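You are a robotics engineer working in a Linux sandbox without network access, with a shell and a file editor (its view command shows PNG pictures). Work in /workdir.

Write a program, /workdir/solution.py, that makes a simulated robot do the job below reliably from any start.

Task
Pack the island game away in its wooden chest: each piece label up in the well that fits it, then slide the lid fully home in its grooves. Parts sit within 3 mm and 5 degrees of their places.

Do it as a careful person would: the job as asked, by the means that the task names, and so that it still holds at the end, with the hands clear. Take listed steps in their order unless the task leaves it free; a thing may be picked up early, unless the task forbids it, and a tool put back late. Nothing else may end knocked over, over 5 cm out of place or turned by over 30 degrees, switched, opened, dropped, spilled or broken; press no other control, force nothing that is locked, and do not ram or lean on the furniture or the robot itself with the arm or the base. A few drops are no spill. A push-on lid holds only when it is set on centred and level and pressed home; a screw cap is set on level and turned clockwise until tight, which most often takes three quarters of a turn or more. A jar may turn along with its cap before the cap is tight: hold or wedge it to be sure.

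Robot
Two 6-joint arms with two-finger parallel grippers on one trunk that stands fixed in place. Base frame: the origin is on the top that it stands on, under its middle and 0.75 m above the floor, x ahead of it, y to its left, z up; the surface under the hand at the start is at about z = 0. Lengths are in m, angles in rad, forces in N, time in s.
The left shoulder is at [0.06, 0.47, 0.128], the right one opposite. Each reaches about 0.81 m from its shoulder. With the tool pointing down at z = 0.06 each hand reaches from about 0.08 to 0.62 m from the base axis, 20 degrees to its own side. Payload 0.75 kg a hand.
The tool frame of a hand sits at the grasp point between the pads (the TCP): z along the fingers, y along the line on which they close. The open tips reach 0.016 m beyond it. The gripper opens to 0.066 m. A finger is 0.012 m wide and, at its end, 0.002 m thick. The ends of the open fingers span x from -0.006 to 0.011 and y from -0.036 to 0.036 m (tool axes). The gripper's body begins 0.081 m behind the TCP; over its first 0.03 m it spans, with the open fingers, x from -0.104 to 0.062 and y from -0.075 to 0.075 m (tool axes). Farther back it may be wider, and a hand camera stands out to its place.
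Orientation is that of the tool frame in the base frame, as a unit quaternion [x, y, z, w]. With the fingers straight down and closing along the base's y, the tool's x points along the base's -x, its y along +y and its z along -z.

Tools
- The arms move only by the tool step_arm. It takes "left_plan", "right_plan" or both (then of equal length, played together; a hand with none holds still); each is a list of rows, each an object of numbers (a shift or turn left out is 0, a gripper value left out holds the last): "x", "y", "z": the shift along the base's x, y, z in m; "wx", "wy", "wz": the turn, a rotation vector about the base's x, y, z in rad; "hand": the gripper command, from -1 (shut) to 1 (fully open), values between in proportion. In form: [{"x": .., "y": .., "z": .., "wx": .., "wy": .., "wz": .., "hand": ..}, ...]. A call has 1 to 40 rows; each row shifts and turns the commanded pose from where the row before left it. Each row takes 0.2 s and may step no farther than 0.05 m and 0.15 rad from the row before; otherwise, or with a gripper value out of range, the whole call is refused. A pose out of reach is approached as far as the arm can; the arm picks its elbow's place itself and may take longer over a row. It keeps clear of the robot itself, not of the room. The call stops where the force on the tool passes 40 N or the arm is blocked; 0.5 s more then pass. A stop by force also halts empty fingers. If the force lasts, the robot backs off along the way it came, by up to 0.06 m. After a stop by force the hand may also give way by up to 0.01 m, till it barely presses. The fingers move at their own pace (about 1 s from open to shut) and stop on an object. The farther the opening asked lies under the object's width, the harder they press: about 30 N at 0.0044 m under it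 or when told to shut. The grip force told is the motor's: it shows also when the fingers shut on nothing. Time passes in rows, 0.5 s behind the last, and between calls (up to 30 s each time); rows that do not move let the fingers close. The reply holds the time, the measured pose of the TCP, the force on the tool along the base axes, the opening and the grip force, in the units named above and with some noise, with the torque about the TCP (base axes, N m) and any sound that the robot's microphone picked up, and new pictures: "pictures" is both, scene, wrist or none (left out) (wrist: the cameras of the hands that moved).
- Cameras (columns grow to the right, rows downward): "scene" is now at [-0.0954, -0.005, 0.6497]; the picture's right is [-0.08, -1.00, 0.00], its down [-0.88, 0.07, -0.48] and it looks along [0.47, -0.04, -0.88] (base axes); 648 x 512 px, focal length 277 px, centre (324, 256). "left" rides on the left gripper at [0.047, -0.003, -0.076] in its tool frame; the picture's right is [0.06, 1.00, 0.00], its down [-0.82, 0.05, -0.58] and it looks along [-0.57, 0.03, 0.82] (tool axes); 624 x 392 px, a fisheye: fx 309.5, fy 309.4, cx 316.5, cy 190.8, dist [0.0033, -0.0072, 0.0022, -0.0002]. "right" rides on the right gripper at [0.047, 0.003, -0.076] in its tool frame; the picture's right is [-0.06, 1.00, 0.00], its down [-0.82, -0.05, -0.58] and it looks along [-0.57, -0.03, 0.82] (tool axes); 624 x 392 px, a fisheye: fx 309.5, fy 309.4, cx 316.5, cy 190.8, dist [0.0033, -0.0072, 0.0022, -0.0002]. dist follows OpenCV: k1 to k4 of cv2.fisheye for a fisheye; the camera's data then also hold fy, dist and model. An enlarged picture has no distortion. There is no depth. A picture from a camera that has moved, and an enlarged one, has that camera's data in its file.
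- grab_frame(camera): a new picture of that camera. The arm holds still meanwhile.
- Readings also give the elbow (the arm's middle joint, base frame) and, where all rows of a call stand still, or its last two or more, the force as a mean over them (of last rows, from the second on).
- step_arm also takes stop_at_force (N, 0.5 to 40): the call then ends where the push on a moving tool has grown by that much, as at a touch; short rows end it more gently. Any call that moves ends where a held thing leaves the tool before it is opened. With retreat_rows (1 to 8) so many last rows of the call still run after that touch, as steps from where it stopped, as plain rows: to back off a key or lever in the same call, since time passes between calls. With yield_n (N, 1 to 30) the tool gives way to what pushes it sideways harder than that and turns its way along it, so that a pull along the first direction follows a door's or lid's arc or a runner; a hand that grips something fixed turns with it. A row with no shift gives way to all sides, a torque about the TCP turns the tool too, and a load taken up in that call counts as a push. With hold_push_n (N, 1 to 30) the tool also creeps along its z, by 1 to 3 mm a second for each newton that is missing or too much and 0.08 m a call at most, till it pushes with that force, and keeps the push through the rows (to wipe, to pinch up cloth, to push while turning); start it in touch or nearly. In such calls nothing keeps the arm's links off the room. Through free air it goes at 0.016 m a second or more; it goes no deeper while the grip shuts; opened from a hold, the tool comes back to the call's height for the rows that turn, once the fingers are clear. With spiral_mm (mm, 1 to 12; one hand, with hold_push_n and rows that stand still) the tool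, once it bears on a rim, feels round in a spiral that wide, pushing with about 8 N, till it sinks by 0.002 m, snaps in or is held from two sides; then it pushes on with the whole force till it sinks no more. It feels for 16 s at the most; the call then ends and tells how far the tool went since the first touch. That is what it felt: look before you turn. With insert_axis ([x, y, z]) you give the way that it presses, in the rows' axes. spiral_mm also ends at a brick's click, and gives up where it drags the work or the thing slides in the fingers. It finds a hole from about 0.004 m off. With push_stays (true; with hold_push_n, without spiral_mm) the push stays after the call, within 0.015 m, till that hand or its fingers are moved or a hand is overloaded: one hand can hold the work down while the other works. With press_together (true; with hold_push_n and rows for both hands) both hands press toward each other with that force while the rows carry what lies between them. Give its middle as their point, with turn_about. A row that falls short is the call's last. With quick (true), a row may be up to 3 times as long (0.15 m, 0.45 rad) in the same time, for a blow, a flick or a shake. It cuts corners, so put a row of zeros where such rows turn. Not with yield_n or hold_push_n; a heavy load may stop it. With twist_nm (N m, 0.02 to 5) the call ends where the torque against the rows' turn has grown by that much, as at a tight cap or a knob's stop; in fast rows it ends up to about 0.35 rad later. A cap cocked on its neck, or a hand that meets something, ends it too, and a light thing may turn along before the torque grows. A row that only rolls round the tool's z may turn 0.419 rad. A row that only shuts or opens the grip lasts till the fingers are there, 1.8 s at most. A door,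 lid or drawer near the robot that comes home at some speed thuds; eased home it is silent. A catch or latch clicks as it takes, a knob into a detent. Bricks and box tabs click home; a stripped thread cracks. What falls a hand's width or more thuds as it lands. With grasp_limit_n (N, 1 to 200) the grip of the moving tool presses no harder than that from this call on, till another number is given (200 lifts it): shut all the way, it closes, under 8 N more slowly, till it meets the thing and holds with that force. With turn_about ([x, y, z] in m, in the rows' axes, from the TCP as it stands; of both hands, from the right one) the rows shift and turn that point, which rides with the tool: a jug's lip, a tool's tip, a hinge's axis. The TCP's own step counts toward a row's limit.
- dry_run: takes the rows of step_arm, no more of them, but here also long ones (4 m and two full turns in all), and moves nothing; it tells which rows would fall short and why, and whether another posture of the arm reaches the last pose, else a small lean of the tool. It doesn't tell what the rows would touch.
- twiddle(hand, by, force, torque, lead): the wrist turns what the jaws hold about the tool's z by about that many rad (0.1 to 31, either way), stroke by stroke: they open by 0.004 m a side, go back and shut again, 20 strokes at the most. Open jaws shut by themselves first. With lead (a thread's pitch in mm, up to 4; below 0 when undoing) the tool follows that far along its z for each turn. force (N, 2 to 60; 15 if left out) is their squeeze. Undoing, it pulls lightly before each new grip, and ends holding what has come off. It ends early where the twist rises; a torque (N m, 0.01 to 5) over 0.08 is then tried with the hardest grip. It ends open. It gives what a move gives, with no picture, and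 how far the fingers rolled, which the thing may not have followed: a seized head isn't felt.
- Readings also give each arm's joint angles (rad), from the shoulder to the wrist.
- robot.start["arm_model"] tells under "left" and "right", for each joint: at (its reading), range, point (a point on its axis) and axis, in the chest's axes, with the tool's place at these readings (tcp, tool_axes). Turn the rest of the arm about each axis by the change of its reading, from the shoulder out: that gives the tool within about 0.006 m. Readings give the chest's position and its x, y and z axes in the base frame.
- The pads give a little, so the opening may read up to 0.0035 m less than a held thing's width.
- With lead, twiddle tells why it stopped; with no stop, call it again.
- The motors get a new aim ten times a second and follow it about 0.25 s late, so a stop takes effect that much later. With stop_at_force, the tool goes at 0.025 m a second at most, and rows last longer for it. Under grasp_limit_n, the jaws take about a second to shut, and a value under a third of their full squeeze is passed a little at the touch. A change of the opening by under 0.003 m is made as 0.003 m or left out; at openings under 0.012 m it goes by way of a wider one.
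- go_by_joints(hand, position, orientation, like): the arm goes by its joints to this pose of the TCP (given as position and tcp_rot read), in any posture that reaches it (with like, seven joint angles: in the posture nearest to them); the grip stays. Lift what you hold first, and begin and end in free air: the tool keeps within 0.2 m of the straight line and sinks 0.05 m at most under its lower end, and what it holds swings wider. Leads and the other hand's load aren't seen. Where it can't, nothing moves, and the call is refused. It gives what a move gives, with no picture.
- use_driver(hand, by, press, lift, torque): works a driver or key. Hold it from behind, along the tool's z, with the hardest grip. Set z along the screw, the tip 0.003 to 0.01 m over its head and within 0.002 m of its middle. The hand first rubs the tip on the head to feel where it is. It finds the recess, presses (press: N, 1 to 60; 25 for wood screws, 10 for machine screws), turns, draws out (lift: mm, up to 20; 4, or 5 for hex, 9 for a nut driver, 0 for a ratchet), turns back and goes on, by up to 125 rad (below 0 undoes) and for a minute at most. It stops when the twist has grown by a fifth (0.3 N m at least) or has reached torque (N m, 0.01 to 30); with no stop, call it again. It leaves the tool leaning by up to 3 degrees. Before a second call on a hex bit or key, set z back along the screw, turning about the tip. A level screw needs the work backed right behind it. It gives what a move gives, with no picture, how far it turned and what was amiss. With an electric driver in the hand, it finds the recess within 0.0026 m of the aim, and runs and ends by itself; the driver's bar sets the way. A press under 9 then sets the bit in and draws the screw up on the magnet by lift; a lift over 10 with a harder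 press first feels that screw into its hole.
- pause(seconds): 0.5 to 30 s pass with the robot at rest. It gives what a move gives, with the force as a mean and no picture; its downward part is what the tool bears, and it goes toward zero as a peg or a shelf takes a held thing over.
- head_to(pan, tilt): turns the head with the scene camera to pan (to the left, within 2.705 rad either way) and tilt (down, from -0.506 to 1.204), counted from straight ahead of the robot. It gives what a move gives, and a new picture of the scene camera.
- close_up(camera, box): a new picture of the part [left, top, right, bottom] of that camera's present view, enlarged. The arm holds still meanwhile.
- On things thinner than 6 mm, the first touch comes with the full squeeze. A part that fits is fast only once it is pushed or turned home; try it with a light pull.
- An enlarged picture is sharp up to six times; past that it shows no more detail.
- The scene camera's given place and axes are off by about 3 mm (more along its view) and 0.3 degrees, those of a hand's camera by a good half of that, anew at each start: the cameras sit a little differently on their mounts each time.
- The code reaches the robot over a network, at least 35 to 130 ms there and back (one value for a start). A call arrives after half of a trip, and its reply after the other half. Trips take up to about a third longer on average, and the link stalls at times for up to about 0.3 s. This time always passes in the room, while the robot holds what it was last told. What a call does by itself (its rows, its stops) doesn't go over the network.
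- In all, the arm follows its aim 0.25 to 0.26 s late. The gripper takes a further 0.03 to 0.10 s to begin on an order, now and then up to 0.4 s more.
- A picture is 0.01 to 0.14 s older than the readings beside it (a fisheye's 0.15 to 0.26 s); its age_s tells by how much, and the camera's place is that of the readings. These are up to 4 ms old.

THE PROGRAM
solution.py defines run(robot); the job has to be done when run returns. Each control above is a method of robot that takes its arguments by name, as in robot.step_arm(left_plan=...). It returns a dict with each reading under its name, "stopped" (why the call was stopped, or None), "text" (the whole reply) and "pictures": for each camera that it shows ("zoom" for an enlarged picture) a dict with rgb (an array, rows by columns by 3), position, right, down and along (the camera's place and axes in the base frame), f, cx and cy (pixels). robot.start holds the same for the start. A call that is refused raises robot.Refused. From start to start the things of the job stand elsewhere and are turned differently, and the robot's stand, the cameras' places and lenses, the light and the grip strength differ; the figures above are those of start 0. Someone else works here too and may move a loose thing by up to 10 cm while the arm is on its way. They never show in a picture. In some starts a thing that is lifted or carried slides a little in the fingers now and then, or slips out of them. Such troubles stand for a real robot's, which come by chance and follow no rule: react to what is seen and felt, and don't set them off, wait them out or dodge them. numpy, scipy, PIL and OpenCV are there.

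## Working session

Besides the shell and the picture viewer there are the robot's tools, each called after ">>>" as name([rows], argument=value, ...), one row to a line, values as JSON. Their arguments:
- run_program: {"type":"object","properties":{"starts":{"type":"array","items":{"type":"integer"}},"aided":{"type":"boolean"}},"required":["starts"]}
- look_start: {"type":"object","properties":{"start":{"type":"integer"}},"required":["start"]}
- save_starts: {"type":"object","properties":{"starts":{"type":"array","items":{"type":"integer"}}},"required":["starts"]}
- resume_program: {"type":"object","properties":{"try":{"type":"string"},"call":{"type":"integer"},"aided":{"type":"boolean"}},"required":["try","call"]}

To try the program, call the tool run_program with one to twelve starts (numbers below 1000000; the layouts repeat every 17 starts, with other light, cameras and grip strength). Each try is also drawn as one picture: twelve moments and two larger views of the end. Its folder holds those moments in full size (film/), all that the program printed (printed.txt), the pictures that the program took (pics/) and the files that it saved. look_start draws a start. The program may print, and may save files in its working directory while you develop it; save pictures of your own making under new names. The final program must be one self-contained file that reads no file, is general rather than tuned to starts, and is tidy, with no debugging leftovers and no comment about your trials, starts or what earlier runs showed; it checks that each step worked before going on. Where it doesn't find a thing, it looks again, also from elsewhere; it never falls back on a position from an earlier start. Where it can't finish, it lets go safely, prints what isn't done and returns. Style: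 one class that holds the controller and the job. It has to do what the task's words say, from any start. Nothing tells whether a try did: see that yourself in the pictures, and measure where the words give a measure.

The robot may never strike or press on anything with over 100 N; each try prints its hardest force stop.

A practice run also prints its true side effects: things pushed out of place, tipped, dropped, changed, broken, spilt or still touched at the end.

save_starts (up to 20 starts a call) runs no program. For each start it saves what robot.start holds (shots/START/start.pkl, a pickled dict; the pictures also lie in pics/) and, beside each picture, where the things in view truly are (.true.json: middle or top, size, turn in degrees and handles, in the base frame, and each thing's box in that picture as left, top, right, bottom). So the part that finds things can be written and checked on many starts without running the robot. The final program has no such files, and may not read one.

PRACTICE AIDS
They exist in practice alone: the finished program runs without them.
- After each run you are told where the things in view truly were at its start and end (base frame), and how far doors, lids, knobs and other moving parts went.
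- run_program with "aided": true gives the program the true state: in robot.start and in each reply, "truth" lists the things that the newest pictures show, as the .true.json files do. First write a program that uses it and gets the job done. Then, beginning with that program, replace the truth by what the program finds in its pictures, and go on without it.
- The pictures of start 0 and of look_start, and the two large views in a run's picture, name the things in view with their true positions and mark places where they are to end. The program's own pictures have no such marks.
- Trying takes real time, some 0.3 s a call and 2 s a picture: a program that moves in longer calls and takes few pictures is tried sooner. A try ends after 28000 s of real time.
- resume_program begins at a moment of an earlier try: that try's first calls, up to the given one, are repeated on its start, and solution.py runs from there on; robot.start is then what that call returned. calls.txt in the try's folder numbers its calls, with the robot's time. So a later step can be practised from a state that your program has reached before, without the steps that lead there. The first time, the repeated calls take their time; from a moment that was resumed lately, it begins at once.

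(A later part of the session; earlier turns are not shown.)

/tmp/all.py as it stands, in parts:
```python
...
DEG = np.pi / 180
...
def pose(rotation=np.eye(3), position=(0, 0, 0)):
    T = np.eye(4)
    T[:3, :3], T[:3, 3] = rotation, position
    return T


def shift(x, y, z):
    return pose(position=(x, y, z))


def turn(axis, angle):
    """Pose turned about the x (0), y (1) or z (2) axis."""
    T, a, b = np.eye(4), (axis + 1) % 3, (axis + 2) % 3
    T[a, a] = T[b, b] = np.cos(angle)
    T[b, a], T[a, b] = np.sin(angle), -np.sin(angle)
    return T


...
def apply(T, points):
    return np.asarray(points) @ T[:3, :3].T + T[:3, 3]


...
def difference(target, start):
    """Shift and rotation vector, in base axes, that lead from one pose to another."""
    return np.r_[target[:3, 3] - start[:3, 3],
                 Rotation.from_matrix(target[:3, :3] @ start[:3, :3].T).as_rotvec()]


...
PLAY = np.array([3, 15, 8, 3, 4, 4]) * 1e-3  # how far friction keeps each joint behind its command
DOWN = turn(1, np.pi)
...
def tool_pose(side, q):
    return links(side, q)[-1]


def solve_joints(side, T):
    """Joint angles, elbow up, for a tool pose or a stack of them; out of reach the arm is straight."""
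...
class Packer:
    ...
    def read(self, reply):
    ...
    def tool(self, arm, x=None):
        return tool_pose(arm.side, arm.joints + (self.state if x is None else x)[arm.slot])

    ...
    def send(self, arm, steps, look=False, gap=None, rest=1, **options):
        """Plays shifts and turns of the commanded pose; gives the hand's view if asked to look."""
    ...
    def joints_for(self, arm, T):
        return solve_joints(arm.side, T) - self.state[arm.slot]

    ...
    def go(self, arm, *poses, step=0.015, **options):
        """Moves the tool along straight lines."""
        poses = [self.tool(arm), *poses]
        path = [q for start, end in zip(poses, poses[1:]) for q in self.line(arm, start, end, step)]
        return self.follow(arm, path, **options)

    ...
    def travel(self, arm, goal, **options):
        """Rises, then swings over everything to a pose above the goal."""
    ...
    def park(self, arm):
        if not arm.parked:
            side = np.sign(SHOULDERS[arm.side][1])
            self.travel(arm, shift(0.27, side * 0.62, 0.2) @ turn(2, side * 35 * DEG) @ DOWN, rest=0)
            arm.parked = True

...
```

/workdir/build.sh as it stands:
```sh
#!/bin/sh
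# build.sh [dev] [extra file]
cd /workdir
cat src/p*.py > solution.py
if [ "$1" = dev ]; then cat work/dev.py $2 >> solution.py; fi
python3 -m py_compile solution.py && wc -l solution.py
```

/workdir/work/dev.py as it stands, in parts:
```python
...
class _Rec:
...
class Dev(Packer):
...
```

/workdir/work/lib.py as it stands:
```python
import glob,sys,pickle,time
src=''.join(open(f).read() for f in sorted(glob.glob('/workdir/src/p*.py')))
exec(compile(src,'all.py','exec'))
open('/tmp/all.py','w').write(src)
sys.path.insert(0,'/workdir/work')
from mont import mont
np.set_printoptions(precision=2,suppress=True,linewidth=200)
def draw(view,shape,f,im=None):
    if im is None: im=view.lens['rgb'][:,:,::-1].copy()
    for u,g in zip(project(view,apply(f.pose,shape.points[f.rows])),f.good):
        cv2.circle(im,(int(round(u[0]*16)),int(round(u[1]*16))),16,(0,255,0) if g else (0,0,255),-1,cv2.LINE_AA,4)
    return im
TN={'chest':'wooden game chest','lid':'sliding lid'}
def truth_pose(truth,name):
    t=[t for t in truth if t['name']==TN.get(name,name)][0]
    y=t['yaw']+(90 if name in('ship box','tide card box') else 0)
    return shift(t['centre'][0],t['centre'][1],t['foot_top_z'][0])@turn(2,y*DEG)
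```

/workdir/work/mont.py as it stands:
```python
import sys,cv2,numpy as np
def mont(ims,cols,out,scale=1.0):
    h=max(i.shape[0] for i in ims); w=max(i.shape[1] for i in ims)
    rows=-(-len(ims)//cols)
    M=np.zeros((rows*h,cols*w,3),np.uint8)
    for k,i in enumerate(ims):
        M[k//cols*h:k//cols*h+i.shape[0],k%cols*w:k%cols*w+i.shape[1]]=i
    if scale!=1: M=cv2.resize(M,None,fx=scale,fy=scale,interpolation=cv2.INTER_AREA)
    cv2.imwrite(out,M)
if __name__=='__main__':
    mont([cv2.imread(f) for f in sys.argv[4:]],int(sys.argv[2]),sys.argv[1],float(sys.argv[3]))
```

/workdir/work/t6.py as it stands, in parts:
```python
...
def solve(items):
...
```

```bash
cd /workdir && python3 - <<'E'
import pickle
log=pickle.load(open('/workdir/runs/008_start0/log.pkl','rb'))
for n,name,kw,r in log:
    if n in (20,21): 
        print(kw); print(r['text'])
E
head -30 runs/008_start0/calls.txt | cut -c1-200
```

```text
{'left_plan': [{'x': 0.003308480681904591, 'y': 0.0010810164996170116, 'z': 0.031111220381647764, 'wx': -0.0, 'wy': 0.0, 'wz': -0.0}, {'x': 0.0, 'y': 0.0, 'z': 0.0, 'wx': 0.0, 'wy': 0.0, 'wz': 0.0}, {'x': -0.00344267027468359, 'y': -0.001891288405748516, 'z': -0.012039816398508707, 'wx': 0.0, 'wy': -0.0, 'wz': 0.0}, {'x': 1.8736299874089202e-05, 'y': 1.2166190964169044e-05, 'z': -0.009033125942202236, 'wx': 0.0, 'wy': -0.0, 'wz': 0.0}, {'x': 1.9044056313699542e-05, 'y': 1.572338940591944e-05, 'z': -0.009035593259267366, 'wx': 0.0, 'wy': -0.0, 'wz': 0.0}, {'x': 0.0}], 'pictures': 'none'}
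t: 58.9
left_position: [0.2963, 0.0364, 0.0574]
left_tcp_rot: [0.024, 0.999, 0.014, -0.017]
left_wrist_force: [0.5, -1.9, 1.6]
left_wrist_torque: [0.09, 0.05, 0.0]
left_finger_gap: 0.0348
left_gripper_force: 12.7
left_joint angles: [1.065, 0.586, 0.0, 1.283, 0.017, 1.314, 1.012]
left_elbow: [0.1639, 0.2809, 0.3449]
right_position: [0.2681, -0.6183, 0.2023]
right_tcp_rot: [0.298, 0.954, 0.012, -0.002]
right_wrist_force: [-0.4, 0.5, 0.5]
right_wrist_torque: [0.02, -0.02, 0.01]
right_finger_gap: 0.0659
right_gripper_force: 0.1
right_joint angles: [-0.635, -0.33, 0.0, 1.998, 0.019, 1.485, -0.031]
right_elbow: [0.0269, -0.446, 0.4312]
left joints allow a turn about the tool's z of: [4.014, -1.92]
chest position: [0.0001, 0.0, 0.1281]
chest axes: [[1.0, 0.0, 0.0], [0.0, 1.0, 0.0], [0.0, 0.0, 1.0]]
head pan, tilt: [0.0, 1.002]
{'left_plan': [{'x': 0.004616574036910459, 'y': 0.001292391367058332, 'z': 0.03131140911104324, 'wx': -0.0, 'wy': 0.0, 'wz': -0.0}, {'x': 0.0, 'y': 0.0, 'z': 0.0, 'wx': 0.0, 'wy': 0.0, 'wz': 0.0}, {'x': -0.003442700740844351, 'y': -0.001891320846971585, 'z': -0.012039838658617852, 'wx': 0.0, 'wy': -0.0, 'wz': 0.0}, {'x': 1.8715177161010565e-05, 'y': 1.214064477753074e-05, 'z': -0.009033135810639387, 'wx': 0.0, 'wy': -0.0, 'wz': 0.0}, {'x': 1.902253997609904e-05, 'y': 1.569793921604029e-05, 'z': -0.009035603417835575, 'wx': 0.0, 'wy': -0.0, 'wz': 0.0}, {'x': 0.0}], 'pictures': 'none'}
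t: 60.7
left_position: [0.2992, 0.0345, 0.0608]
left_tcp_rot: [0.024, 1.0, 0.012, -0.016]
left_wrist_force: [0.8, 0.0, 1.1]
left_wrist_torque: [0.11, 0.07, 0.0]
left_finger_gap: 0.0348
left_gripper_force: 12.7
left_joint angles: [1.061, 0.588, 0.0, 1.265, 0.017, 1.323, 1.011]
left_elbow: [0.165, 0.281, 0.344]
right_position: [0.2681, -0.6183, 0.2023]
right_tcp_rot: [0.298, 0.954, 0.012, -0.002]
right_wrist_force: [0.5, 0.6, 0.1]
right_wrist_torque: [0.03, 0.02, 0.01]
right_finger_gap: 0.0659
right_gripper_force: 0.0
right_joint angles: [-0.635, -0.33, 0.0, 1.998, 0.019, 1.485, -0.031]
right_elbow: [0.0269, -0.446, 0.4312]
left joints allow a turn about the tool's z of: [4.014, -1.92]
chest position: [0.0001, 0.0, 0.1281]
chest axes: [[1.0, 0.0, 0.0], [0.0, 1.0, 0.0], [0.0, 0.0, 1.0]]
head pan, tilt: [0.0, 1.002]
1 6.0 s step_arm
2 12.2 s step_arm
3 13.4 s head_to
4 16.1 s close_up
5 16.4 s close_up
6 16.8 s close_up
7 17.1 s close_up
8 17.5 s close_up
9 17.8 s close_up
10 32.1 s step_arm
11 36.6 s step_arm
12 38.6 s step_arm
13 40.3 s step_arm
14 41.9 s step_arm
15 48.1 s step_arm
16 51.1 s step_arm
17 53.4 s step_arm
18 55.3 s step_arm
19 57.1 s step_arm
20 58.9 s step_arm
21 60.7 s step_arm
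22 61.5 s step_arm
23 64.1 s step_arm
24 65.9 s step_arm
25 67.7 s step_arm
26 68.5 s step_arm
27 71.3 s step_arm
28 73.6 s step_arm
29 75.4 s step_arm
30 77.0 s step_arm
```

```bash
cd /workdir && cat > work/exp6.py <<'E'

def run(robot):
    r=_Rec(robot); p=Dev(r); arm=p.arms[0]
    np.set_printoptions(precision=1,suppress=True,linewidth=200,formatter={'float':lambda v:'%6.1f'%v})
    p.park(p.arms[1])
    T=shift(0.296,0.036,0.12)@DOWN
    p.travel(arm,T)
    q0=arm.joints.copy(); T0=p.tool(arm)
    def rows(name,zs,rest=1,side=None):
        plan=[dict(z=z*1e-3) for z in zs]+[dict(x=0.0)]*rest
        if side:
            for row,s in zip(plan,side): row.update(x=0.88*s*1e-3,y=0.47*s*1e-3)
        rep=r.step_arm(left_plan=plan); p.read(rep)
        print(name,'dq',(arm.joints-q0)*1e3,'dx',difference(p.tool(arm),T0)[:3]*1e3)
    for k in range(8): rows('fast',[30,0,-12,-9,-9],side=[4,0,-4])
    for k in range(8): rows('slow',[30,0,-9,-7,-5,-3,-2,-1.5,-1,-.75,-.5,-.25],side=[4,0,-4])
    for k in range(6): rows('slow2',[10,10,10,0]+[-2]*15,side=[4,0,0,0,-2,-2])
    for k in range(6): rows('slow50',[20,20,10,0,-10,-10,-9,-7,-5,-3,-2,-1.5,-1,-.75,-.5,-.25],side=[4,0,0,0,-2,-2])
    for k in range(14): rows('creep',[-1],rest=1)
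    for k in range(4): rows('still',[],rest=3)
    for k in range(16): rows('side+',[0],side=[0.5])
    for k in range(16): rows('side-',[0],side=[-0.5])
    pickle.dump(r.log,open('log.pkl','wb'))
E
./build.sh dev work/exp6.py
```

```text
1187 solution.py
```

>>> run_program(starts=[0])

```text
start 0: the program ran to its end; ended at 152 s after 80 calls; force stops 0; side effects: none; picture: runs/009_start0/film.png
truly, at the start (base frame, m): wooden game chest middle [0.325, -0.043, 0.032], turned -91.0 degrees; map tile box middle [0.572, 0.059, 0.02], turned -177.0 degrees; dice cup middle [0.159, 0.19, 0.022], turned 34.0 degrees; sand timer middle [0.007, -0.151, 0.022], turned -1.0 degrees; ship box middle [0.343, 0.315, 0.023], turned 171.0 degrees; tide card box middle [0.552, 0.335, 0.022], turned -167.0 degrees; pawn box middle [0.254, 0.191, 0.022], turned -111.0 degrees; coin tin middle [0.252, -0.354, 0.021], turned 16.0 degrees; sliding lid middle [0.413, -0.346, 0.017], turned -70.0 degrees; parts tray middle [0.34, 0.245, 0.006], turned -90.0 degrees; parts tray middle [0.368, -0.363, 0.006], turned -70.0 degrees
truly, at the end (base frame, m): wooden game chest middle [0.325, -0.043, 0.032], turned -91.0 degrees; map tile box middle [0.572, 0.059, 0.02], turned -177.0 degrees; dice cup middle [0.159, 0.19, 0.022], turned 34.0 degrees; sand timer middle [0.007, -0.151, 0.022], turned -1.0 degrees; ship box middle [0.343, 0.315, 0.023], turned 171.0 degrees; tide card box middle [0.552, 0.335, 0.022], turned -167.0 degrees; pawn box middle [0.254, 0.191, 0.022], turned -111.0 degrees; coin tin middle [0.252, -0.354, 0.021], turned 16.0 degrees; sliding lid middle [0.413, -0.346, 0.017], turned -70.0 degrees; orange walking shorts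 middle [0.397, -0.712, 0.028], its own corners (two of the hem, then the upper outer ends) [[0.434, -0.735, 0.001], [0.426, -0.641, 0.001], [0.44, -0.628, 0.044], [0.463, -0.754, 0.011]], the middle of its top edge [0.406, -0.629, 0.051], 22% lying open; parts tray middle [0.34, 0.245, 0.006], turned -90.0 degrees; folded shorts middle [0.122, -0.751, 0.024], turned -89.0 degrees; folded shorts middle [0.104, -0.765, 0.008], turned -91.0 degrees; parts tray middle [0.368, -0.363, 0.006], turned -70.0 degrees
.6   -0.7  -28.8   -0.9] dx [  -0.4   -0.6  -13.8]
side+ dq [  -0.9   16.2   20.5   -0.7  -29.6   -0.8] dx [  -0.4   -0.5  -14.0]
side+ dq [  -1.1   16.2   21.3   -0.7  -30.3   -1.0] dx [  -0.5   -0.5  -14.2]
side+ dq [  -1.6   17.4   21.2    0.2  -29.7   -1.6] dx [  -0.6   -0.4  -14.8]
side+ dq [   0.4   17.5   22.4    0.3  -31.0   -1.7] dx [   0.2    0.1  -15.2]
side+ dq [   0.6   17.5   23.1    0.3  -31.7   -1.5] dx [   0.3    0.2  -15.4]
side+ dq [   1.2   18.2   22.6    0.3  -31.9   -0.9] dx [   0.6    0.2  -15.6]
side+ dq [   2.3   17.6   23.6    0.3  -32.3    0.2] dx [   1.0    0.6  -15.6]
side+ dq [   2.9   17.2   25.0    0.3  -33.3    0.8] dx [   1.2    0.9  -15.8]
side+ dq [   5.1   18.0   25.3    0.3  -34.4    3.0] dx [   2.2    1.3  -16.3]
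side+ dq [   5.0   19.3   23.8    1.3  -32.5    2.7] dx [   2.3    1.4  -16.5]
side+ dq [   7.4   18.8   24.5    1.4  -32.5    7.1] dx [   3.3    2.1  -16.4]
side+ dq [   7.9   19.0   25.0    1.4  -33.4    7.6] dx [   3.5    2.2  -16.7]
side+ dq [   8.1   18.6   26.5    1.4  -34.4    5.8] dx [   3.5    2.4  -16.9]
side+ dq [   8.6   18.4   27.2    1.4  -34.9    8.3] dx [   3.7    2.6  -17.0]
side+ dq [  11.4   19.2   26.5    1.4  -35.0   11.1] dx [   5.0    3.1  -17.2]
side- dq [  12.2   19.7   26.2   -0.3  -34.3   12.3] dx [   5.0    3.2  -17.4]
side- dq [  11.8   20.7   25.4    0.6  -32.6   11.6] dx [   4.9    3.3  -17.6]
side- dq [  11.6   20.6   25.9    0.6  -33.1   11.4] dx [   4.8    3.3  -17.7]
side- dq [  11.2   20.3   26.6    0.6  -33.6   11.1] dx [   4.6    3.3  -17.8]
side- dq [  11.0   20.4   26.2    0.6  -33.2   10.8] dx [   4.5    3.2  -17.7]
side- dq [  10.9   20.7   25.7    0.6  -33.0   10.7] dx [   4.5    3.1  -17.7]
side- dq [   9.0   22.3   23.4    0.6  -32.2    8.9] dx [   3.9    2.3  -17.8]
side- dq [   8.8   22.1   23.7    0.6  -32.4    8.7] dx [   3.8    2.3  -17.8]
side- dq [   6.9   21.8   24.2    0.5  -32.6    6.7] dx [   2.9    1.9  -17.8]
side- dq [   6.7   21.6   24.5    0.5  -32.7    6.5] dx [   2.8    1.9  -17.8]
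side- dq [   6.0   21.6   25.2    0.5  -33.4    5.9] dx [   2.5    1.8  -18.0]
side- dq [   5.6   20.8   26.8    0.5  -34.3    5.5] dx [   2.2    1.9  -18.1]
side- dq [   4.9   21.9   25.7    1.5  -32.5    4.5] dx [   2.0    1.9  -18.3]
side- dq [   2.5   21.5   27.2    1.4  -33.4    2.2] dx [   0.9    1.5  -18.5]
side- dq [   2.3   21.3   27.4    1.4  -33.6    2.0] dx [   0.8    1.5  -18.5]
side- dq [   0.9   21.7   27.4    1.4  -34.0    0.5] dx [   0.2    1.1  -18.7]
```

```bash
cd /workdir && head -52 runs/009_start0/printed.txt | cut -c1-140
```

```text
fast dq [  -1.2    8.4  -19.5   -0.0   11.0   -1.1] dx [   0.7   -2.5    1.6]
fast dq [   0.7    9.4  -16.3    1.1   13.1    0.5] dx [   1.1   -0.9    0.2]
fast dq [   2.2    8.8  -24.7   -0.8   18.7    2.3] dx [   1.9   -1.6    3.0]
fast dq [  -0.5   11.2  -14.8   -0.6   15.3   -0.4] dx [  -0.1   -0.6   -1.1]
fast dq [   1.1   10.3  -22.2    0.1   16.4    1.1] dx [   1.5   -1.6    1.5]
fast dq [   3.8   10.6  -17.3   -0.7   13.9    3.9] dx [   2.2   -0.4   -0.1]
fast dq [   1.8   10.9  -23.9   -0.7   20.1    1.9] dx [   1.5   -1.2    1.7]
fast dq [   0.7   11.7  -24.2    0.1   17.0    0.7] dx [   1.5   -2.0    1.4]
slow dq [   1.5   12.3  -24.1   -1.6   17.3    1.8] dx [   1.5   -1.9    1.1]
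slow dq [   2.0   11.7  -17.1   -0.7   12.6    2.1] dx [   1.5   -1.0   -0.7]
slow dq [   0.8   11.8  -17.5    0.3   14.7    0.8] dx [   1.0   -0.9   -0.6]
slow dq [   2.5   12.2  -18.5   -0.7   13.5    2.6] dx [   1.8   -1.0   -0.5]
slow dq [   2.4   12.5  -19.0   -0.7   13.7    2.6] dx [   1.8   -1.1   -0.5]
slow dq [   1.1   11.8  -12.4    0.3    9.6    1.1] dx [   1.0   -0.6   -2.1]
slow dq [   2.4   12.8  -17.9    0.3   14.0    2.4] dx [   1.8   -0.7   -1.0]
slow dq [   0.7   14.2  -19.2    1.2   15.7    0.5] dx [   1.2   -1.0   -1.3]
slow2 dq [   1.0   15.6  -18.0   -1.4   16.8    1.2] dx [   0.6   -0.7   -2.3]
slow2 dq [   1.0   13.6  -20.6    0.3   15.9    0.9] dx [   1.3   -1.3   -0.6]
slow2 dq [   1.6   12.3  -13.3    0.3    9.9    1.6] dx [   1.3   -0.6   -2.1]
slow2 dq [  -0.2   12.9  -15.0    1.2   12.8   -0.4] dx [   0.6   -0.8   -1.9]
slow2 dq [   0.2   13.4  -15.1    0.3   10.7    0.1] dx [   0.8   -1.2   -2.1]
slow2 dq [  -0.9   12.9  -20.1    0.2   16.1   -0.9] dx [   0.4   -1.6   -0.4]
slow50 dq [   0.0   12.3  -13.6    1.2   12.0   -0.2] dx [   0.6   -0.6   -2.0]
slow50 dq [  -0.3   12.9  -16.6    0.4   17.1   -0.3] dx [   0.2   -0.5   -1.4]
slow50 dq [  -0.5   11.9  -12.3    1.2   11.1   -0.7] dx [   0.3   -0.6   -2.2]
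slow50 dq [  -0.5   10.9  -11.4    1.2   11.1   -0.7] dx [   0.2   -0.4   -2.0]
slow50 dq [  -1.2   11.9  -11.2    0.4   12.8   -1.2] dx [  -0.4   -0.3   -2.5]
slow50 dq [   0.2   12.4  -14.4    1.3   17.2   -0.0] dx [   0.3    0.2   -1.8]
creep dq [   0.0   11.5  -12.2    1.2   11.5   -0.2] dx [   0.5   -0.4   -2.0]
creep dq [  -0.5   11.5   -9.3    0.2    6.7   -0.6] dx [   0.2   -0.8   -2.9]
creep dq [  -0.6   12.2   -8.7    0.2    5.5   -0.6] dx [   0.2   -0.9   -3.4]
creep dq [  -0.4   12.1   -5.6   -0.7    0.6   -0.3] dx [   0.2   -1.1   -4.3]
creep dq [  -0.1   11.9   -1.5   -1.7   -5.0    0.2] dx [   0.2   -1.2   -5.4]
creep dq [  -0.1   12.7   -1.2   -1.7   -6.1    0.2] dx [   0.3   -1.3   -5.9]
creep dq [  -0.3   13.2   -0.4   -1.7   -7.5   -0.0] dx [   0.2   -1.4   -6.4]
creep dq [  -0.8   13.4    6.5    0.2  -11.0   -0.9] dx [  -0.2   -0.4   -8.5]
creep dq [  -0.6   12.6    8.8   -0.7  -14.3   -0.4] dx [  -0.2   -0.5   -8.8]
creep dq [  -0.8   13.8   11.6   -0.7  -18.2   -0.7] dx [  -0.3   -0.6  -10.2]
creep dq [  -0.7   13.9   13.2   -0.7  -19.9   -0.6] dx [  -0.3   -0.5  -10.7]
creep dq [  -0.9   13.8   13.9   -0.7  -20.6   -0.8] dx [  -0.4   -0.5  -10.9]
creep dq [  -0.5   14.9   13.2   -1.7  -22.7   -0.2] dx [  -0.1   -1.0  -11.2]
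creep dq [  -0.9   14.1   18.3   -0.8  -29.7   -0.8] dx [  -0.1   -1.1  -12.3]
still dq [  -1.4   15.1   17.6    0.1  -28.2   -1.4] dx [  -0.2   -1.0  -12.6]
still dq [  -0.6   15.8   17.8   -1.7  -28.2   -0.3] dx [  -0.2   -0.9  -13.0]
still dq [  -0.6   15.5   19.3   -1.7  -29.4   -0.3] dx [  -0.3   -0.8  -13.3]
still dq [  -0.9   16.6   18.1   -0.7  -27.6   -0.8] dx [  -0.3   -0.7  -13.5]
side+ dq [  -1.0   16.4   19.6   -0.7  -28.8   -0.9] dx [  -0.4   -0.6  -13.8]
side+ dq [  -0.9   16.2   20.5   -0.7  -29.6   -0.8] dx [  -0.4   -0.5  -14.0]
side+ dq [  -1.1   16.2   21.3   -0.7  -30.3   -1.0] dx [  -0.5   -0.5  -14.2]
side+ dq [  -1.6   17.4   21.2    0.2  -29.7   -1.6] dx [  -0.6   -0.4  -14.8]
side+ dq [   0.4   17.5   22.4    0.3  -31.0   -1.7] dx [   0.2    0.1  -15.2]
side+ dq [   0.6   17.5   23.1    0.3  -31.7   -1.5] dx [   0.3    0.2  -15.4]
```

```bash
cd /workdir && cat work/exp5.py work/exp4.py; for d in runs/005_start1 runs/006_start1; do echo $d; wc -l $d/printed.txt; done; cut -c1-150 runs/006_start1/printed.txt | head -90
```

```text
def run(robot):
    x=X(robot)
    try:
        x.keep('head',robot.head_to(pan=0.0,tilt=1.0))
        for h,s in (('left',1),('right',-1)):
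            x.go(h,[0.34,s*0.4,0.25],ori(0),still=0)
            x.go(h,[0.24,s*0.66,0.25],ori(s*45),'scene' if s<0 else 'none',still=0)
        pic=x.pic['scene']
        for cx in (0.14,0.50):
            for cy in (0.36,0.0,-0.36):
                uv=proj(pic,[[cx+a*0.23,cy+b*0.23,z] for a in (-1,1) for b in (-1,1) for z in (0,0.05)])
                lo=np.maximum(uv.min(0),0); hi=np.minimum(uv.max(0),[648,512])
                x.keep('tile',robot.close_up(camera='scene',box=[int(lo[0]),int(lo[1]),int(hi[0]),int(hi[1])]))
    finally:
        pickle.dump([(t,r) for t,r in LOG if t not in ('head','start')]+[('truth',robot.start['truth'])],open('log.pkl','wb'))
def run(robot):
    x=X(robot)
    try:
        x.go('left',[0.3,0.4,0.25],ori(0))
        h='right'; p,R=np.array([0.33,-0.10,0.2]),ori(20,0)
        x.go(h,p,R,tag='init')
        for i in range(8): x.go(h,p,R,still=0,tag='zero')
        for i in range(16): p=p+[0.0005,0,0]; x.go(h,p,R,still=0,tag='x')
        for i in range(16): p=p+[0,0.0005,0]; x.go(h,p,R,still=0,tag='y')
        for i in range(20): R=Rot.from_rotvec([0,0,0.002])*R; x.go(h,p,R,still=0,tag='wz')
        for i in range(20): R=Rot.from_rotvec([0.002,0,0])*R; x.go(h,p,R,still=0,tag='wx')
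        for i in range(8): x.go(h,p,R,still=0,tag='zero2')
        for i in range(6): x.keep('pause',robot.pause(seconds=1))
        for i in range(10):
            x.go(h,p+[0,0,0.02],R,still=0,tag='up'); x.go(h,p,R,still=0,tag='down')
        for i in range(4): x.keep('pause2',robot.pause(seconds=0.5))
        x.keep('force',robot.step_arm(right_plan=[dict(z=-0.01)]*3,stop_at_force=0.5)); print(x.r['text'])
        for i in range(3): x.go(h,p,R,still=0,tag='zero3')
    finally:
        pickle.dump(LOG,open('log.pkl','wb'))
runs/005_start1
0 runs/005_start1/printed.txt
runs/006_start1
44 runs/006_start1/printed.txt
force STOPPED t: 103.3
left_position: [0.2996, 0.3998, 0.2521]
left_tcp_rot: [-0.002, 1.0, -0.004, 0.0]
left_wrist_force: [0.4, -0.3, 0.1]
left_wrist_torque: [0.01, 0.0, -0.01]
left_finger_gap: 0.066
left_gripper_force: 0.0
left_joint angles: [0.278, -0.36, 0.0, 1.857, 0.009, 1.642, 0.281]
left_elbow: [0.0121, 0.4841, 0.4301]
right_position: [0.3368, -0.0926, 0.1941]
right_tcp_rot: [-0.193, 0.981, 0.019, -0.003]
right_wrist_force: [-2.6, -2.8, -2.0]
right_wrist_torque: [0.05, -0.07, -0.03]
right_finger_gap: 0.066
right_gripper_force: 0.2
right_joint angles: [0.923, 0.372, 0.0, 1.175, 0.033, 1.576, 0.534]
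right_elbow: [0.159, -0.3389, 0.386]
right joints allow a turn about the tool's z of: [2.443, -3.491]
chest position: [-0.0001, -0.0001, 0.1279]
chest axes: [[1.0, 0.0, 0.0], [0.0, 1.0, 0.0], [0.0, 0.0, 1.0]]
head pan, tilt: [-0.044, 1.065]
stopped in row 1 (right hand): the force on the tool changed by as much as was asked; the commanded pose now lies on the row's line, as far along as t
t: 103.3
left_position: [0.2996, 0.3998, 0.2521]
left_tcp_rot: [-0.002, 1.0, -0.004, 0.0]
left_wrist_force: [0.4, -0.3, 0.1]
left_wrist_torque: [0.01, 0.0, -0.01]
left_finger_gap: 0.066
left_gripper_force: 0.0
left_joint angles: [0.278, -0.36, 0.0, 1.857, 0.009, 1.642, 0.281]
left_elbow: [0.0121, 0.4841, 0.4301]
right_position: [0.3368, -0.0926, 0.1941]
right_tcp_rot: [-0.193, 0.981, 0.019, -0.003]
right_wrist_force: [-2.6, -2.8, -2.0]
right_wrist_torque: [0.05, -0.07, -0.03]
right_finger_gap: 0.066
right_gripper_force: 0.2
right_joint angles: [0.923, 0.372, 0.0, 1.175, 0.033, 1.576, 0.534]
right_elbow: [0.159, -0.3389, 0.386]
right joints allow a turn about the tool's z of: [2.443, -3.491]
chest position: [-0.0001, -0.0001, 0.1279]
chest axes: [[1.0, 0.0, 0.0], [0.0, 1.0, 0.0], [0.0, 0.0, 1.0]]
head pan, tilt: [-0.044, 1.065]
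stopped in row 1 (right hand): the force on the tool changed by as much as was asked; the commanded pose now lies on the row's line, as far along as t
```

```bash
cd /workdir && cat > work/an10.py <<'E'
exec(open('/workdir/work/lib.py').read())
np.set_printoptions(precision=1,suppress=True,linewidth=200,formatter={'float':lambda v:'%6.1f'%v})
L=pickle.load(open('/workdir/runs/006_start1/log.pkl','rb'))
q0=None
for e in L:
    tag,r=e[0],e[1]
    if 'right_position' not in r: continue
    T=pose(Rotation.from_quat(r['right_tcp_rot']).as_matrix(),r['right_position']); q=solve_joints('right',T)
    if tag=='init': q0,T0=q,T
    if q0 is not None and tag in('wz','wx','zero2','pause','down','pause2'): print(tag,(q-q0)*1e3,'|',difference(T,T0)*1e3)
E
python3 work/an10.py
```

```text
wz [  -2.3    4.8  -54.6    0.8   15.9   -6.1] | [   5.2    5.5   14.1   27.8  -19.5    3.9]
wz [  -2.2    5.2  -56.2    0.8   17.1   -5.9] | [   5.2    5.6   14.4   27.8  -19.5    3.9]
wz [  -2.2    4.8  -55.6    2.2   15.5   -9.9] | [   5.1    5.9   14.4   29.8  -19.2    7.8]
wz [  -2.1    5.1  -56.1    2.2   15.7   -9.8] | [   5.1    6.0   14.4   29.8  -19.2    7.8]
wz [  -1.5    5.3  -56.4    2.2   15.8   -9.1] | [   4.9    6.2   14.4   29.8  -19.2    7.8]
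wz [  -1.4    5.6  -56.9    2.2   16.0   -9.0] | [   4.9    6.3   14.4   29.8  -19.2    7.8]
wz [  -1.1    6.3  -57.5    2.2   16.0   -8.8] | [   4.9    6.5   14.3   29.8  -19.2    7.8]
wz [  -1.0    6.0  -57.1    2.3   15.8  -10.9] | [   4.8    6.5   14.3   29.8  -19.1   10.1]
wz [  -0.8    8.1  -60.4    2.2   19.9  -18.6] | [   4.7    6.5   14.3   27.6  -17.4   18.0]
wz [  -0.8    8.1  -60.0    2.2   19.5  -18.6] | [   4.7    6.5   14.2   27.6  -17.4   18.0]
wz [  -0.1    9.2  -61.8    0.8   21.5  -22.0] | [   4.7    6.5   14.2   25.6  -17.8   21.9]
wz [  -0.0    9.5  -61.9    0.7   21.3  -21.8] | [   4.7    6.6   14.1   25.6  -17.8   21.9]
wz [  -0.5    9.6  -62.3    2.1   23.2  -26.6] | [   4.5    6.4   14.2   25.3  -15.7   26.2]
wz [  -0.9    9.9  -60.9    2.1   21.4  -26.9] | [   4.7    6.4   13.6   25.3  -15.7   26.2]
wz [  -0.7   10.2  -61.4    2.1   21.6  -26.8] | [   4.7    6.5   13.6   25.3  -15.7   26.2]
wz [  -0.5   10.9  -62.4    2.2   22.0  -34.8] | [   4.7    6.7   13.6   25.4  -15.7   34.5]
wz [  -0.4   13.2  -65.6    2.1   25.7  -34.7] | [   4.7    6.7   13.5   23.1  -14.0   34.5]
wz [  -1.0   12.4  -64.1    3.5   23.6  -41.0] | [   4.7    6.8   13.4   25.1  -13.7   40.3]
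wz [  -1.0   12.3  -63.7    3.5   23.3  -41.0] | [   4.7    6.8   13.3   25.1  -13.7   40.3]
wz [  -0.6   11.9  -62.7    2.2   21.2  -40.8] | [   4.9    6.9   13.2   25.4  -15.6   40.4]
wx [   0.1   11.5  -61.4    2.2   20.3  -40.1] | [   4.6    7.0   13.0   25.4  -15.6   40.4]
wx [  -0.5   12.7  -62.8    3.5   22.1  -40.6] | [   4.6    7.0   12.9   25.1  -13.7   40.3]
wx [  -0.5   12.6  -62.5    3.5   21.7  -40.6] | [   4.6    7.0   12.8   25.1  -13.7   40.3]
wx [  -0.4   12.9  -62.6    3.5   21.6  -40.5] | [   4.6    7.1   12.7   25.1  -13.7   40.3]
wx [  -0.4   12.9  -62.2    3.5   21.2  -40.5] | [   4.6    7.1   12.6   25.1  -13.7   40.3]
wx [  -1.0   12.6  -57.7    9.5   11.6  -47.1] | [   4.5    8.5   11.4   33.0  -12.2   46.5]
wx [  -1.2   12.9  -58.1    9.5   11.8  -47.3] | [   4.6    8.5   11.4   33.0  -12.2   46.5]
wx [  -1.3   13.1  -58.4    9.5   11.9  -47.5] | [   4.7    8.5   11.4   33.0  -12.2   46.5]
wx [  -2.7   12.9  -49.8   12.3    3.6  -48.8] | [   4.8    8.5    8.9   34.7   -9.9   46.5]
wx [  -3.4   13.7  -49.7   13.7    4.2  -49.5] | [   4.8    8.4    8.5   34.3   -8.0   46.5]
wx [  -3.5   13.4  -48.9   13.7    3.7  -49.6] | [   4.8    8.3    8.4   34.3   -8.0   46.5]
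wx [  -3.4   13.1  -48.1   13.6    3.2  -49.5] | [   4.7    8.3    8.3   34.3   -8.0   46.5]
wx [  -3.4   13.1  -48.1   13.6    3.2  -49.5] | [   4.7    8.3    8.3   34.3   -8.0   46.5]
wx [  -3.5   13.4  -48.5   13.7    3.3  -49.6] | [   4.8    8.3    8.3   34.3   -8.0   46.5]
wx [  -7.9   13.6  -47.9   22.5   -2.5  -53.8] | [   5.7    9.0    8.1   43.8   -4.3   46.4]
wx [  -7.8   13.3  -47.2   22.5   -3.0  -53.6] | [   5.6    9.0    8.0   43.8   -4.3   46.4]
wx [  -7.9   13.0  -46.4   22.5   -3.5  -53.7] | [   5.6    8.9    7.9   43.8   -4.3   46.4]
wx [  -8.5   14.2  -48.2   23.8   -1.4  -54.2] | [   5.6    8.9    7.9   43.5   -2.3   46.3]
wx [  -8.6   13.8  -47.3   23.8   -1.9  -54.4] | [   5.6    8.8    7.8   43.5   -2.3   46.3]
wx [  -8.8   11.8  -33.4   26.8  -16.5  -54.9] | [   5.3    9.2    4.6   47.4   -1.6   46.3]
zero2 [  -8.8   11.8  -33.4   26.8  -16.5  -54.9] | [   5.3    9.2    4.6   47.4   -1.6   46.3]
zero2 [  -9.0   11.5  -32.9   26.8  -16.6  -55.0] | [   5.3    9.1    4.6   47.4   -1.6   46.3]
zero2 [  -9.1   11.2  -32.8   26.8  -16.5  -55.2] | [   5.3    9.0    4.7   47.4   -1.6   46.3]
zero2 [  -9.1   11.2  -32.8   26.8  -16.5  -55.2] | [   5.3    9.0    4.7   47.4   -1.6   46.3]
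zero2 [  -9.9    9.8  -30.9   28.3  -18.2  -55.9] | [   5.3    8.9    4.8   49.4   -1.3   46.3]
zero2 [  -9.9    9.8  -30.9   28.3  -18.2  -55.9] | [   5.3    8.9    4.8   49.4   -1.3   46.3]
zero2 [ -10.0    9.5  -30.8   28.3  -18.1  -56.1] | [   5.3    8.8    4.9   49.4   -1.3   46.3]
zero2 [ -10.0    9.5  -30.8   28.3  -18.1  -56.1] | [   5.3    8.8    4.9   49.4   -1.3   46.3]
pause [ -10.1    9.2  -31.0   28.3  -17.6  -56.2] | [   5.3    8.7    5.1   49.4   -1.3   46.3]
pause [  -9.1    7.9  -29.3   26.9  -19.5  -55.2] | [   5.1    8.8    5.2   49.8   -3.3   46.3]
pause [  -9.2    7.6  -29.5   26.9  -19.0  -55.3] | [   5.1    8.7    5.4   49.8   -3.3   46.3]
pause [  -9.2    7.6  -29.9   26.9  -18.6  -55.3] | [   5.1    8.7    5.5   49.8   -3.3   46.3]
pause [ -10.0    6.2  -28.4   28.4  -20.1  -56.1] | [   5.1    8.6    5.7   51.7   -2.9   46.3]
pause [ -10.5    5.5  -28.0   28.4  -19.7  -56.6] | [   5.2    8.3    5.9   51.7   -2.9   46.3]
down [ -10.8    7.2  -36.8   28.4  -12.5  -56.6] | [   5.5    8.5    7.8   51.7   -2.9   46.3]
down [ -11.0    5.9  -34.6   28.5  -13.5  -56.9] | [   5.4    8.2    7.7   51.7   -2.9   46.3]
down [ -11.3    7.4  -37.8   28.5  -11.7  -57.1] | [   5.7    8.4    8.0   51.7   -2.9   46.3]
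down [ -11.1    4.3  -33.4   28.6  -15.9  -57.0] | [   5.5    8.3    8.1   54.0   -4.6   46.3]
down [ -10.9    6.2  -38.6   28.6  -12.6  -56.7] | [   5.7    8.7    8.8   54.0   -4.6   46.3]
down [ -10.9    6.1  -36.8   28.6  -14.3  -56.8] | [   5.7    8.7    8.3   54.0   -4.6   46.3]
down [ -10.4    4.5  -41.2   27.4  -12.6  -56.2] | [   5.9    9.0   10.4   56.7   -8.2   46.3]
down [ -10.8    3.8  -36.5   28.8  -15.1  -56.7] | [   5.6    8.7    9.3   56.3   -6.2   46.3]
down [ -10.8    3.4  -38.9   28.8  -12.3  -56.5] | [   5.5    8.6   10.2   56.3   -6.2   46.3]
down [ -11.0    3.6  -39.6   28.8  -11.8  -56.7] | [   5.6    8.6   10.3   56.3   -6.2   46.3]
pause2 [ -10.8    2.7  -34.8   28.8  -15.7  -56.6] | [   5.4    8.5    9.3   56.3   -6.2   46.3]
pause2 [ -10.2    3.4  -35.3   27.3  -14.6  -56.1] | [   5.4    8.4    9.1   54.4   -6.5   46.3]
pause2 [ -10.8    4.0  -35.9   28.6  -13.1  -56.6] | [   5.3    8.3    9.0   54.0   -4.6   46.3]
pause2 [ -10.8    4.0  -35.9   28.6  -13.1  -56.6] | [   5.3    8.3    9.0   54.0   -4.6   46.3]
```

```bash
cd /workdir && cat > work/exp7.py <<'E'

def run(robot):
    r=_Rec(robot); p=Dev(r)
    left=robot.start['left_position'][0]>0.2941 and robot.start['left_position'][0]<0.2943
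    arm=p.arms[0 if left else 1]; other=p.arms[1 if left else 0]
    p.park(other)
    T=shift(0.296,0.036,0.10)@DOWN if left else shift(0.35,0.0,0.10)@turn(2,1.0)@DOWN@turn(1,-10*DEG)
    p.travel(arm,T)
    rng=np.random.default_rng(1)
    foot=np.array([0,0,0.028])
    def jac():
        return np.stack([apply(tool_pose(arm.side,arm.joints+e*1e-5),foot)-apply(p.tool(arm),foot) for e in np.eye(6)],1)/1e-5
    def step(var,d):
        q=arm.joints.copy()
        if var=='V1':
            p.send(arm,[np.r_[d,0,0,0]],rest=0); return
        dq=np.zeros(6)
        if var=='V2':
            dq[[0,2,4]]=np.linalg.solve(jac()[:,[0,2,4]],d); dq[5]=dq[0]
        else:
            dq=p.joints_for(arm,shift(*d)@p.tool(arm))-q
        s=np.sign(dq); w=np.clip(abs(dq)/0.001,0,1)
        dq=dq+s*w*np.maximum(0.7*PLAY-s*arm.lag,0)
        p.send(arm,[difference(tool_pose(arm.side,q+arm.lag+dq),tool_pose(arm.side,q+arm.lag))],rest=0)
        arm.lag=np.clip(arm.lag+dq-(arm.joints-q),-PLAY,PLAY)
    for trial in range(6):
        off=rng.normal(size=2)*1.5e-3
        for var in ('V1','V2','V3'):
            goal=apply(T,foot)
            H=shift(*off,0.007)@T
            p.go(arm,shift(0,0,0.04)@H,shift(0,0,0.015)@H,H,rest=0)
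            out=[]
            for k in range(22):
                e=apply(p.tool(arm),foot)-goal; lat=np.linalg.norm(e[:2])
                out.append('%.1f/%.1f'%(lat*1e3,e[2]*1e3))
                if e[2]<-0.0015: break
                want=-0.003 if lat<0.45e-3 else 0.001+1.5*lat
                dz=np.clip(want-e[2],-0.002,0)
                step(var,np.r_[-np.clip(0.8*e[:2],-0.002,0.002),dz])
            print(var,len(out),'tilt %.1f'%(np.linalg.norm(difference(p.tool(arm),T)[3:])/DEG),' '.join(out))
    pickle.dump(r.log,open('log.pkl','wb'))
E
./build.sh dev work/exp7.py
```

```text
1205 solution.py
```

>>> run_program(starts=[0,1])

```text
start 0: the program ran to its end; ended at 181 s after 183 calls; force stops 0; side effects: none; picture: runs/010_start0/film.png
truly, at the start (base frame, m): wooden game chest middle [0.325, -0.043, 0.032], turned -91.0 degrees; map tile box middle [0.572, 0.059, 0.02], turned -177.0 degrees; dice cup middle [0.159, 0.19, 0.022], turned 34.0 degrees; sand timer middle [0.007, -0.151, 0.022], turned -1.0 degrees; ship box middle [0.343, 0.315, 0.023], turned 171.0 degrees; tide card box middle [0.552, 0.335, 0.022], turned -167.0 degrees; pawn box middle [0.254, 0.191, 0.022], turned -111.0 degrees; coin tin middle [0.252, -0.354, 0.021], turned 16.0 degrees; sliding lid middle [0.413, -0.346, 0.017], turned -70.0 degrees; parts tray middle [0.34, 0.245, 0.006], turned -90.0 degrees; parts tray middle [0.368, -0.363, 0.006], turned -70.0 degrees
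truly, at the end (base frame, m): wooden game chest middle [0.325, -0.043, 0.032], turned -91.0 degrees; map tile box middle [0.572, 0.059, 0.02], turned -177.0 degrees; dice cup middle [0.159, 0.19, 0.022], turned 34.0 degrees; sand timer middle [0.007, -0.151, 0.022], turned -1.0 degrees; ship box middle [0.343, 0.315, 0.023], turned 171.0 degrees; tide card box middle [0.552, 0.335, 0.022], turned -167.0 degrees; pawn box middle [0.254, 0.191, 0.022], turned -111.0 degrees; coin tin middle [0.252, -0.354, 0.021], turned 16.0 degrees; sliding lid middle [0.413, -0.346, 0.017], turned -70.0 degrees; orange walking shorts middle [0.397, -0.712, 0.028], its own corners (two of the hem, then the upper outer ends) [[0.434, -0.735, 0.001], [0.426, -0.641, 0.001], [0.44, -0.628, 0.044], [0.463, -0.754, 0.011]], the middle of its top edge [0.406, -0.629, 0.051], 22% lying open; parts tray middle [0.34, 0.245, 0.006], turned -90.0 degrees; folded shorts middle [0.122, -0.751, 0.024], turned -89.0 degrees; folded shorts middle [0.104, -0.765, 0.008], turned -91.0 degrees; parts tray middle [0.368, -0.363, 0.006], turned -70.0 degrees
V1 13 tilt 0.8 3.3/8.3 3.0/5.4 2.5/4.4 1.4/2.5 1.4/2.2 1.4/2.2 0.9/2.9 0.6/1.8 1.1/1.5 1.3/1.6 1.0/1.1 0.8/-1.5 0.9/-1.8
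V2 10 tilt 0.7 2.2/11.9 1.0/11.1 0.7/9.8 0.5/7.5 0.5/4.5 0.6/2.7 0.7/1.5 0.7/1.2 1.3/0.6 1.0/-1.8
V3 9 tilt 0.7 1.7/7.1 1.1/4.0 0.4/3.6 1.5/2.8 0.7/0.3 0.6/0.3 0.5/0.3 0.4/0.3 1.0/-2.2
V1 3 tilt 0.7 2.5/5.0 0.1/1.0 0.8/-2.1
V2 11 tilt 0.6 2.6/11.6 0.6/8.5 0.1/6.7 0.3/5.0 1.0/3.1 0.5/-0.3 0.9/-0.9 0.5/-1.0 0.5/-1.1 0.4/-1.1 1.1/-5.9
V3 4 tilt 0.6 1.7/5.4 1.3/3.9 0.2/1.1 0.9/-1.8
V1 7 tilt 1.1 1.0/4.8 1.1/2.2 1.1/1.8 1.2/-0.2 1.1/-1.5 1.0/-1.5 1.0/-2.8
V2 17 tilt 0.6 3.1/9.2 0.5/5.9 1.8/4.8 1.9/3.5 0.6/3.2 0.9/1.2 1.0/0.8 1.1/0.8 0.8/0.6 0.8/0.5 1.0/0.4 1.1/0.4 0.7/0.2 0.5/0.1 0.5/0.1 0.5/-0.2 0.4/-1.7
V3 12 tilt 0.4 1.8/8.1 0.8/6.4 2.4/5.3 0.9/2.5 0.3/2.8 0.5/0.2 0.8/0.1 0.6/-0.1 0.6/0.0 0.5/0.0 0.4/0.1 1.6/-4.4
V1 12 tilt 0.8 2.8/7.1 2.9/4.3 2.1/1.4 0.5/0.9 0.9/1.4 1.0/1.5 1.1/1.5 1.1/1.3 1.0/1.1 0.4/0.4 0.5/-0.7 0.6/-2.2
V2 22 tilt 1.5 1.6/9.6 0.6/8.7 1.2/5.8 1.0/4.2 1.2/1.7 0.8/1.6 0.7/1.5 1.2/1.0 0.9/0.5 0.9/0.4 0.7/0.1 1.4/0.0 1.4/-0.1 1.0/-0.2 1.1/-0.3 1.1/-0.3 0.7/-0.5 0.9/-0.5 1.7/-0.4 1.8/-0.5 1.2/-0.5 0.8/-0.4
V3 5 tilt 0.4 1.2/9.8 0.8/7.0 0.7/4.6 0.6/0.8 1.7/-1.7
V1 5 tilt 0.9 2.6/6.0 2.7/4.5 1.3/2.4 1.3/0.5 1.0/-1.8
V2 8 tilt 0.6 2.7/10.1 1.7/8.8 0.7/7.1 0.6/5.6 0.6/4.1 0.7/1.9 0.1/1.2 0.9/-2.3
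V3 17 tilt 0.4 3.5/0.6 1.8/2.6 1.3/4.5 1.2/4.7 1.0/3.8 0.8/1.6 0.7/1.4 0.3/1.5 1.0/0.9 1.0/-0.2 0.9/-0.3 0.9/-0.4 0.9/-0.5 0.7/-1.1 0.6/-1.1 0.2/-1.1 0.7/-5.5
V1 11 tilt 0.8 2.1/5.6 1.3/3.9 1.3/1.6 1.6/0.3 1.5/-1.4 1.0/-0.7 0.7/-1.0 0.7/-0.9 0.6/-0.8 0.7/-1.1 0.5/-1.6
V2 9 tilt 0.8 4.1/8.9 1.1/8.5 0.7/5.2 1.2/2.0 0.6/1.3 0.6/1.2 0.4/0.9 0.4/-1.0 0.7/-3.3
V3 5 tilt 0.4 1.4/9.6 1.2/6.0 2.2/6.1 0.2/1.2 0.3/-2.0

start 1: the program ran to its end; ended at 159 s after 160 calls; force stops 0; side effects: none; picture: runs/010_start1/film.png
truly, at the start (base frame, m): wooden game chest middle [0.305, -0.04, 0.032], turned -90.0 degrees; map tile box middle [0.329, 0.165, 0.025], turned 137.0 degrees; dice cup middle [0.12, 0.215, 0.022], turned 171.0 degrees; sand timer middle [0.296, -0.279, 0.027], turned 3.0 degrees; ship box middle [0.574, 0.335, 0.018], turned 139.0 degrees; tide card box middle [0.415, 0.206, 0.027], turned 144.0 degrees; pawn box middle [0.529, 0.101, 0.017], turned 22.0 degrees; coin tin middle [0.18, -0.106, 0.016], turned 76.0 degrees; sliding lid middle [0.422, -0.307, 0.017], turned -91.0 degrees; parts tray middle [0.34, 0.245, 0.006], turned -90.0 degrees; parts tray middle [0.374, -0.306, 0.006], turned -91.0 degrees
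truly, at the end (base frame, m): wooden game chest middle [0.305, -0.04, 0.032], turned -90.0 degrees; map tile box middle [0.329, 0.165, 0.025], turned 137.0 degrees; dice cup middle [0.12, 0.215, 0.022], turned 171.0 degrees; sand timer middle [0.296, -0.279, 0.027], turned 3.0 degrees; ship box middle [0.574, 0.335, 0.018], turned 139.0 degrees; tide card box middle [0.415, 0.206, 0.027], turned 144.0 degrees; pawn box middle [0.529, 0.101, 0.017], turned 22.0 degrees; coin tin middle [0.18, -0.106, 0.016], turned 76.0 degrees; sliding lid middle [0.422, -0.307, 0.017], turned -91.0 degrees; parts tray middle [0.34, 0.245, 0.006], turned -90.0 degrees; parts tray middle [0.374, -0.306, 0.006], turned -91.0 degrees
V1 6 tilt 0.2 1.4/7.2 0.4/3.4 0.4/0.9 0.5/-0.7 0.4/-1.0 0.4/-2.5
V2 6 tilt 0.4 2.0/5.0 0.9/4.5 0.6/4.2 0.6/2.6 0.7/-1.3 0.6/-2.2
V3 5 tilt 0.1 0.6/3.9 0.4/1.5 0.3/-0.2 0.3/-1.3 0.4/-1.8
V1 10 tilt 0.4 2.9/1.3 2.9/1.3 1.0/2.0 0.5/2.6 0.4/1.2 0.4/1.2 1.0/1.4 1.2/1.2 1.1/0.2 0.7/-1.9
V2 10 tilt 0.6 2.4/4.9 0.9/4.2 0.7/3.2 0.5/1.1 0.6/0.8 0.7/0.6 0.5/0.4 1.5/-0.4 1.4/-0.6 0.8/-1.8
V3 12 tilt 0.4 4.2/3.7 1.9/10.0 1.7/10.6 2.0/10.7 1.3/6.5 0.6/4.9 0.5/2.1 0.8/1.5 0.7/0.6 0.7/0.6 0.3/-0.2 1.5/-6.1
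V1 6 tilt 0.3 2.5/8.4 2.5/6.1 0.5/4.2 0.3/2.5 0.7/0.4 0.8/-1.5
V2 8 tilt 0.3 2.2/7.0 1.4/4.2 1.2/4.0 0.3/2.3 0.5/-0.8 0.5/-1.0 0.1/-1.1 0.7/-1.6
V3 7 tilt 0.4 2.3/6.8 0.8/3.2 0.8/3.3 0.8/3.0 0.5/0.6 1.3/-1.0 0.7/-2.2
V1 7 tilt 0.4 1.8/7.5 1.7/7.1 0.2/3.7 0.1/2.7 0.2/1.7 0.2/-0.5 0.5/-2.3
V2 21 tilt 0.7 1.4/3.1 0.5/2.6 1.0/2.6 1.0/1.3 1.3/-0.0 1.0/-0.0 1.1/0.1 1.2/0.0 1.2/0.0 1.3/0.0 1.3/-0.0 0.8/-0.0 0.9/-0.2 0.9/-0.4 0.9/-0.7 0.9/-0.9 0.9/-1.1 0.7/-1.2 0.7/-1.3 0.6/-1.4 1.8/-2.1
V3 14 tilt 0.4 2.8/4.0 0.5/8.1 1.3/8.4 1.1/5.9 0.8/2.5 1.3/2.6 1.2/-1.3 0.6/0.2 0.6/0.6 0.5/0.7 0.5/0.7 0.3/1.8 0.4/-0.7 0.4/-1.6
V1 5 tilt 0.2 0.5/4.2 0.3/1.1 0.2/0.2 0.3/-0.8 0.2/-2.4
V2 5 tilt 0.3 0.6/5.1 0.5/2.4 0.4/1.1 0.2/1.0 0.5/-2.7
V3 9 tilt 0.6 1.1/7.1 1.1/4.0 1.1/4.1 1.2/2.2 0.8/2.3 0.5/1.3 0.4/1.2 0.5/-0.7 0.2/-2.7
V1 7 tilt 0.3 1.5/5.8 0.1/4.5 0.3/2.1 0.5/1.2 0.4/-0.1 0.5/-0.9 0.4/-1.8
V2 14 tilt 0.5 2.5/6.9 0.6/5.1 0.6/1.9 0.8/1.8 0.7/1.8 0.7/1.7 0.3/1.1 0.8/-0.2 0.8/-0.4 0.8/-0.6 1.8/-0.7 1.5/-0.7 1.5/-0.8 1.2/-2.8
V3 6 tilt 0.4 0.4/4.7 0.4/4.6 0.4/3.9 0.4/2.2 1.1/0.0 1.0/-2.5
```

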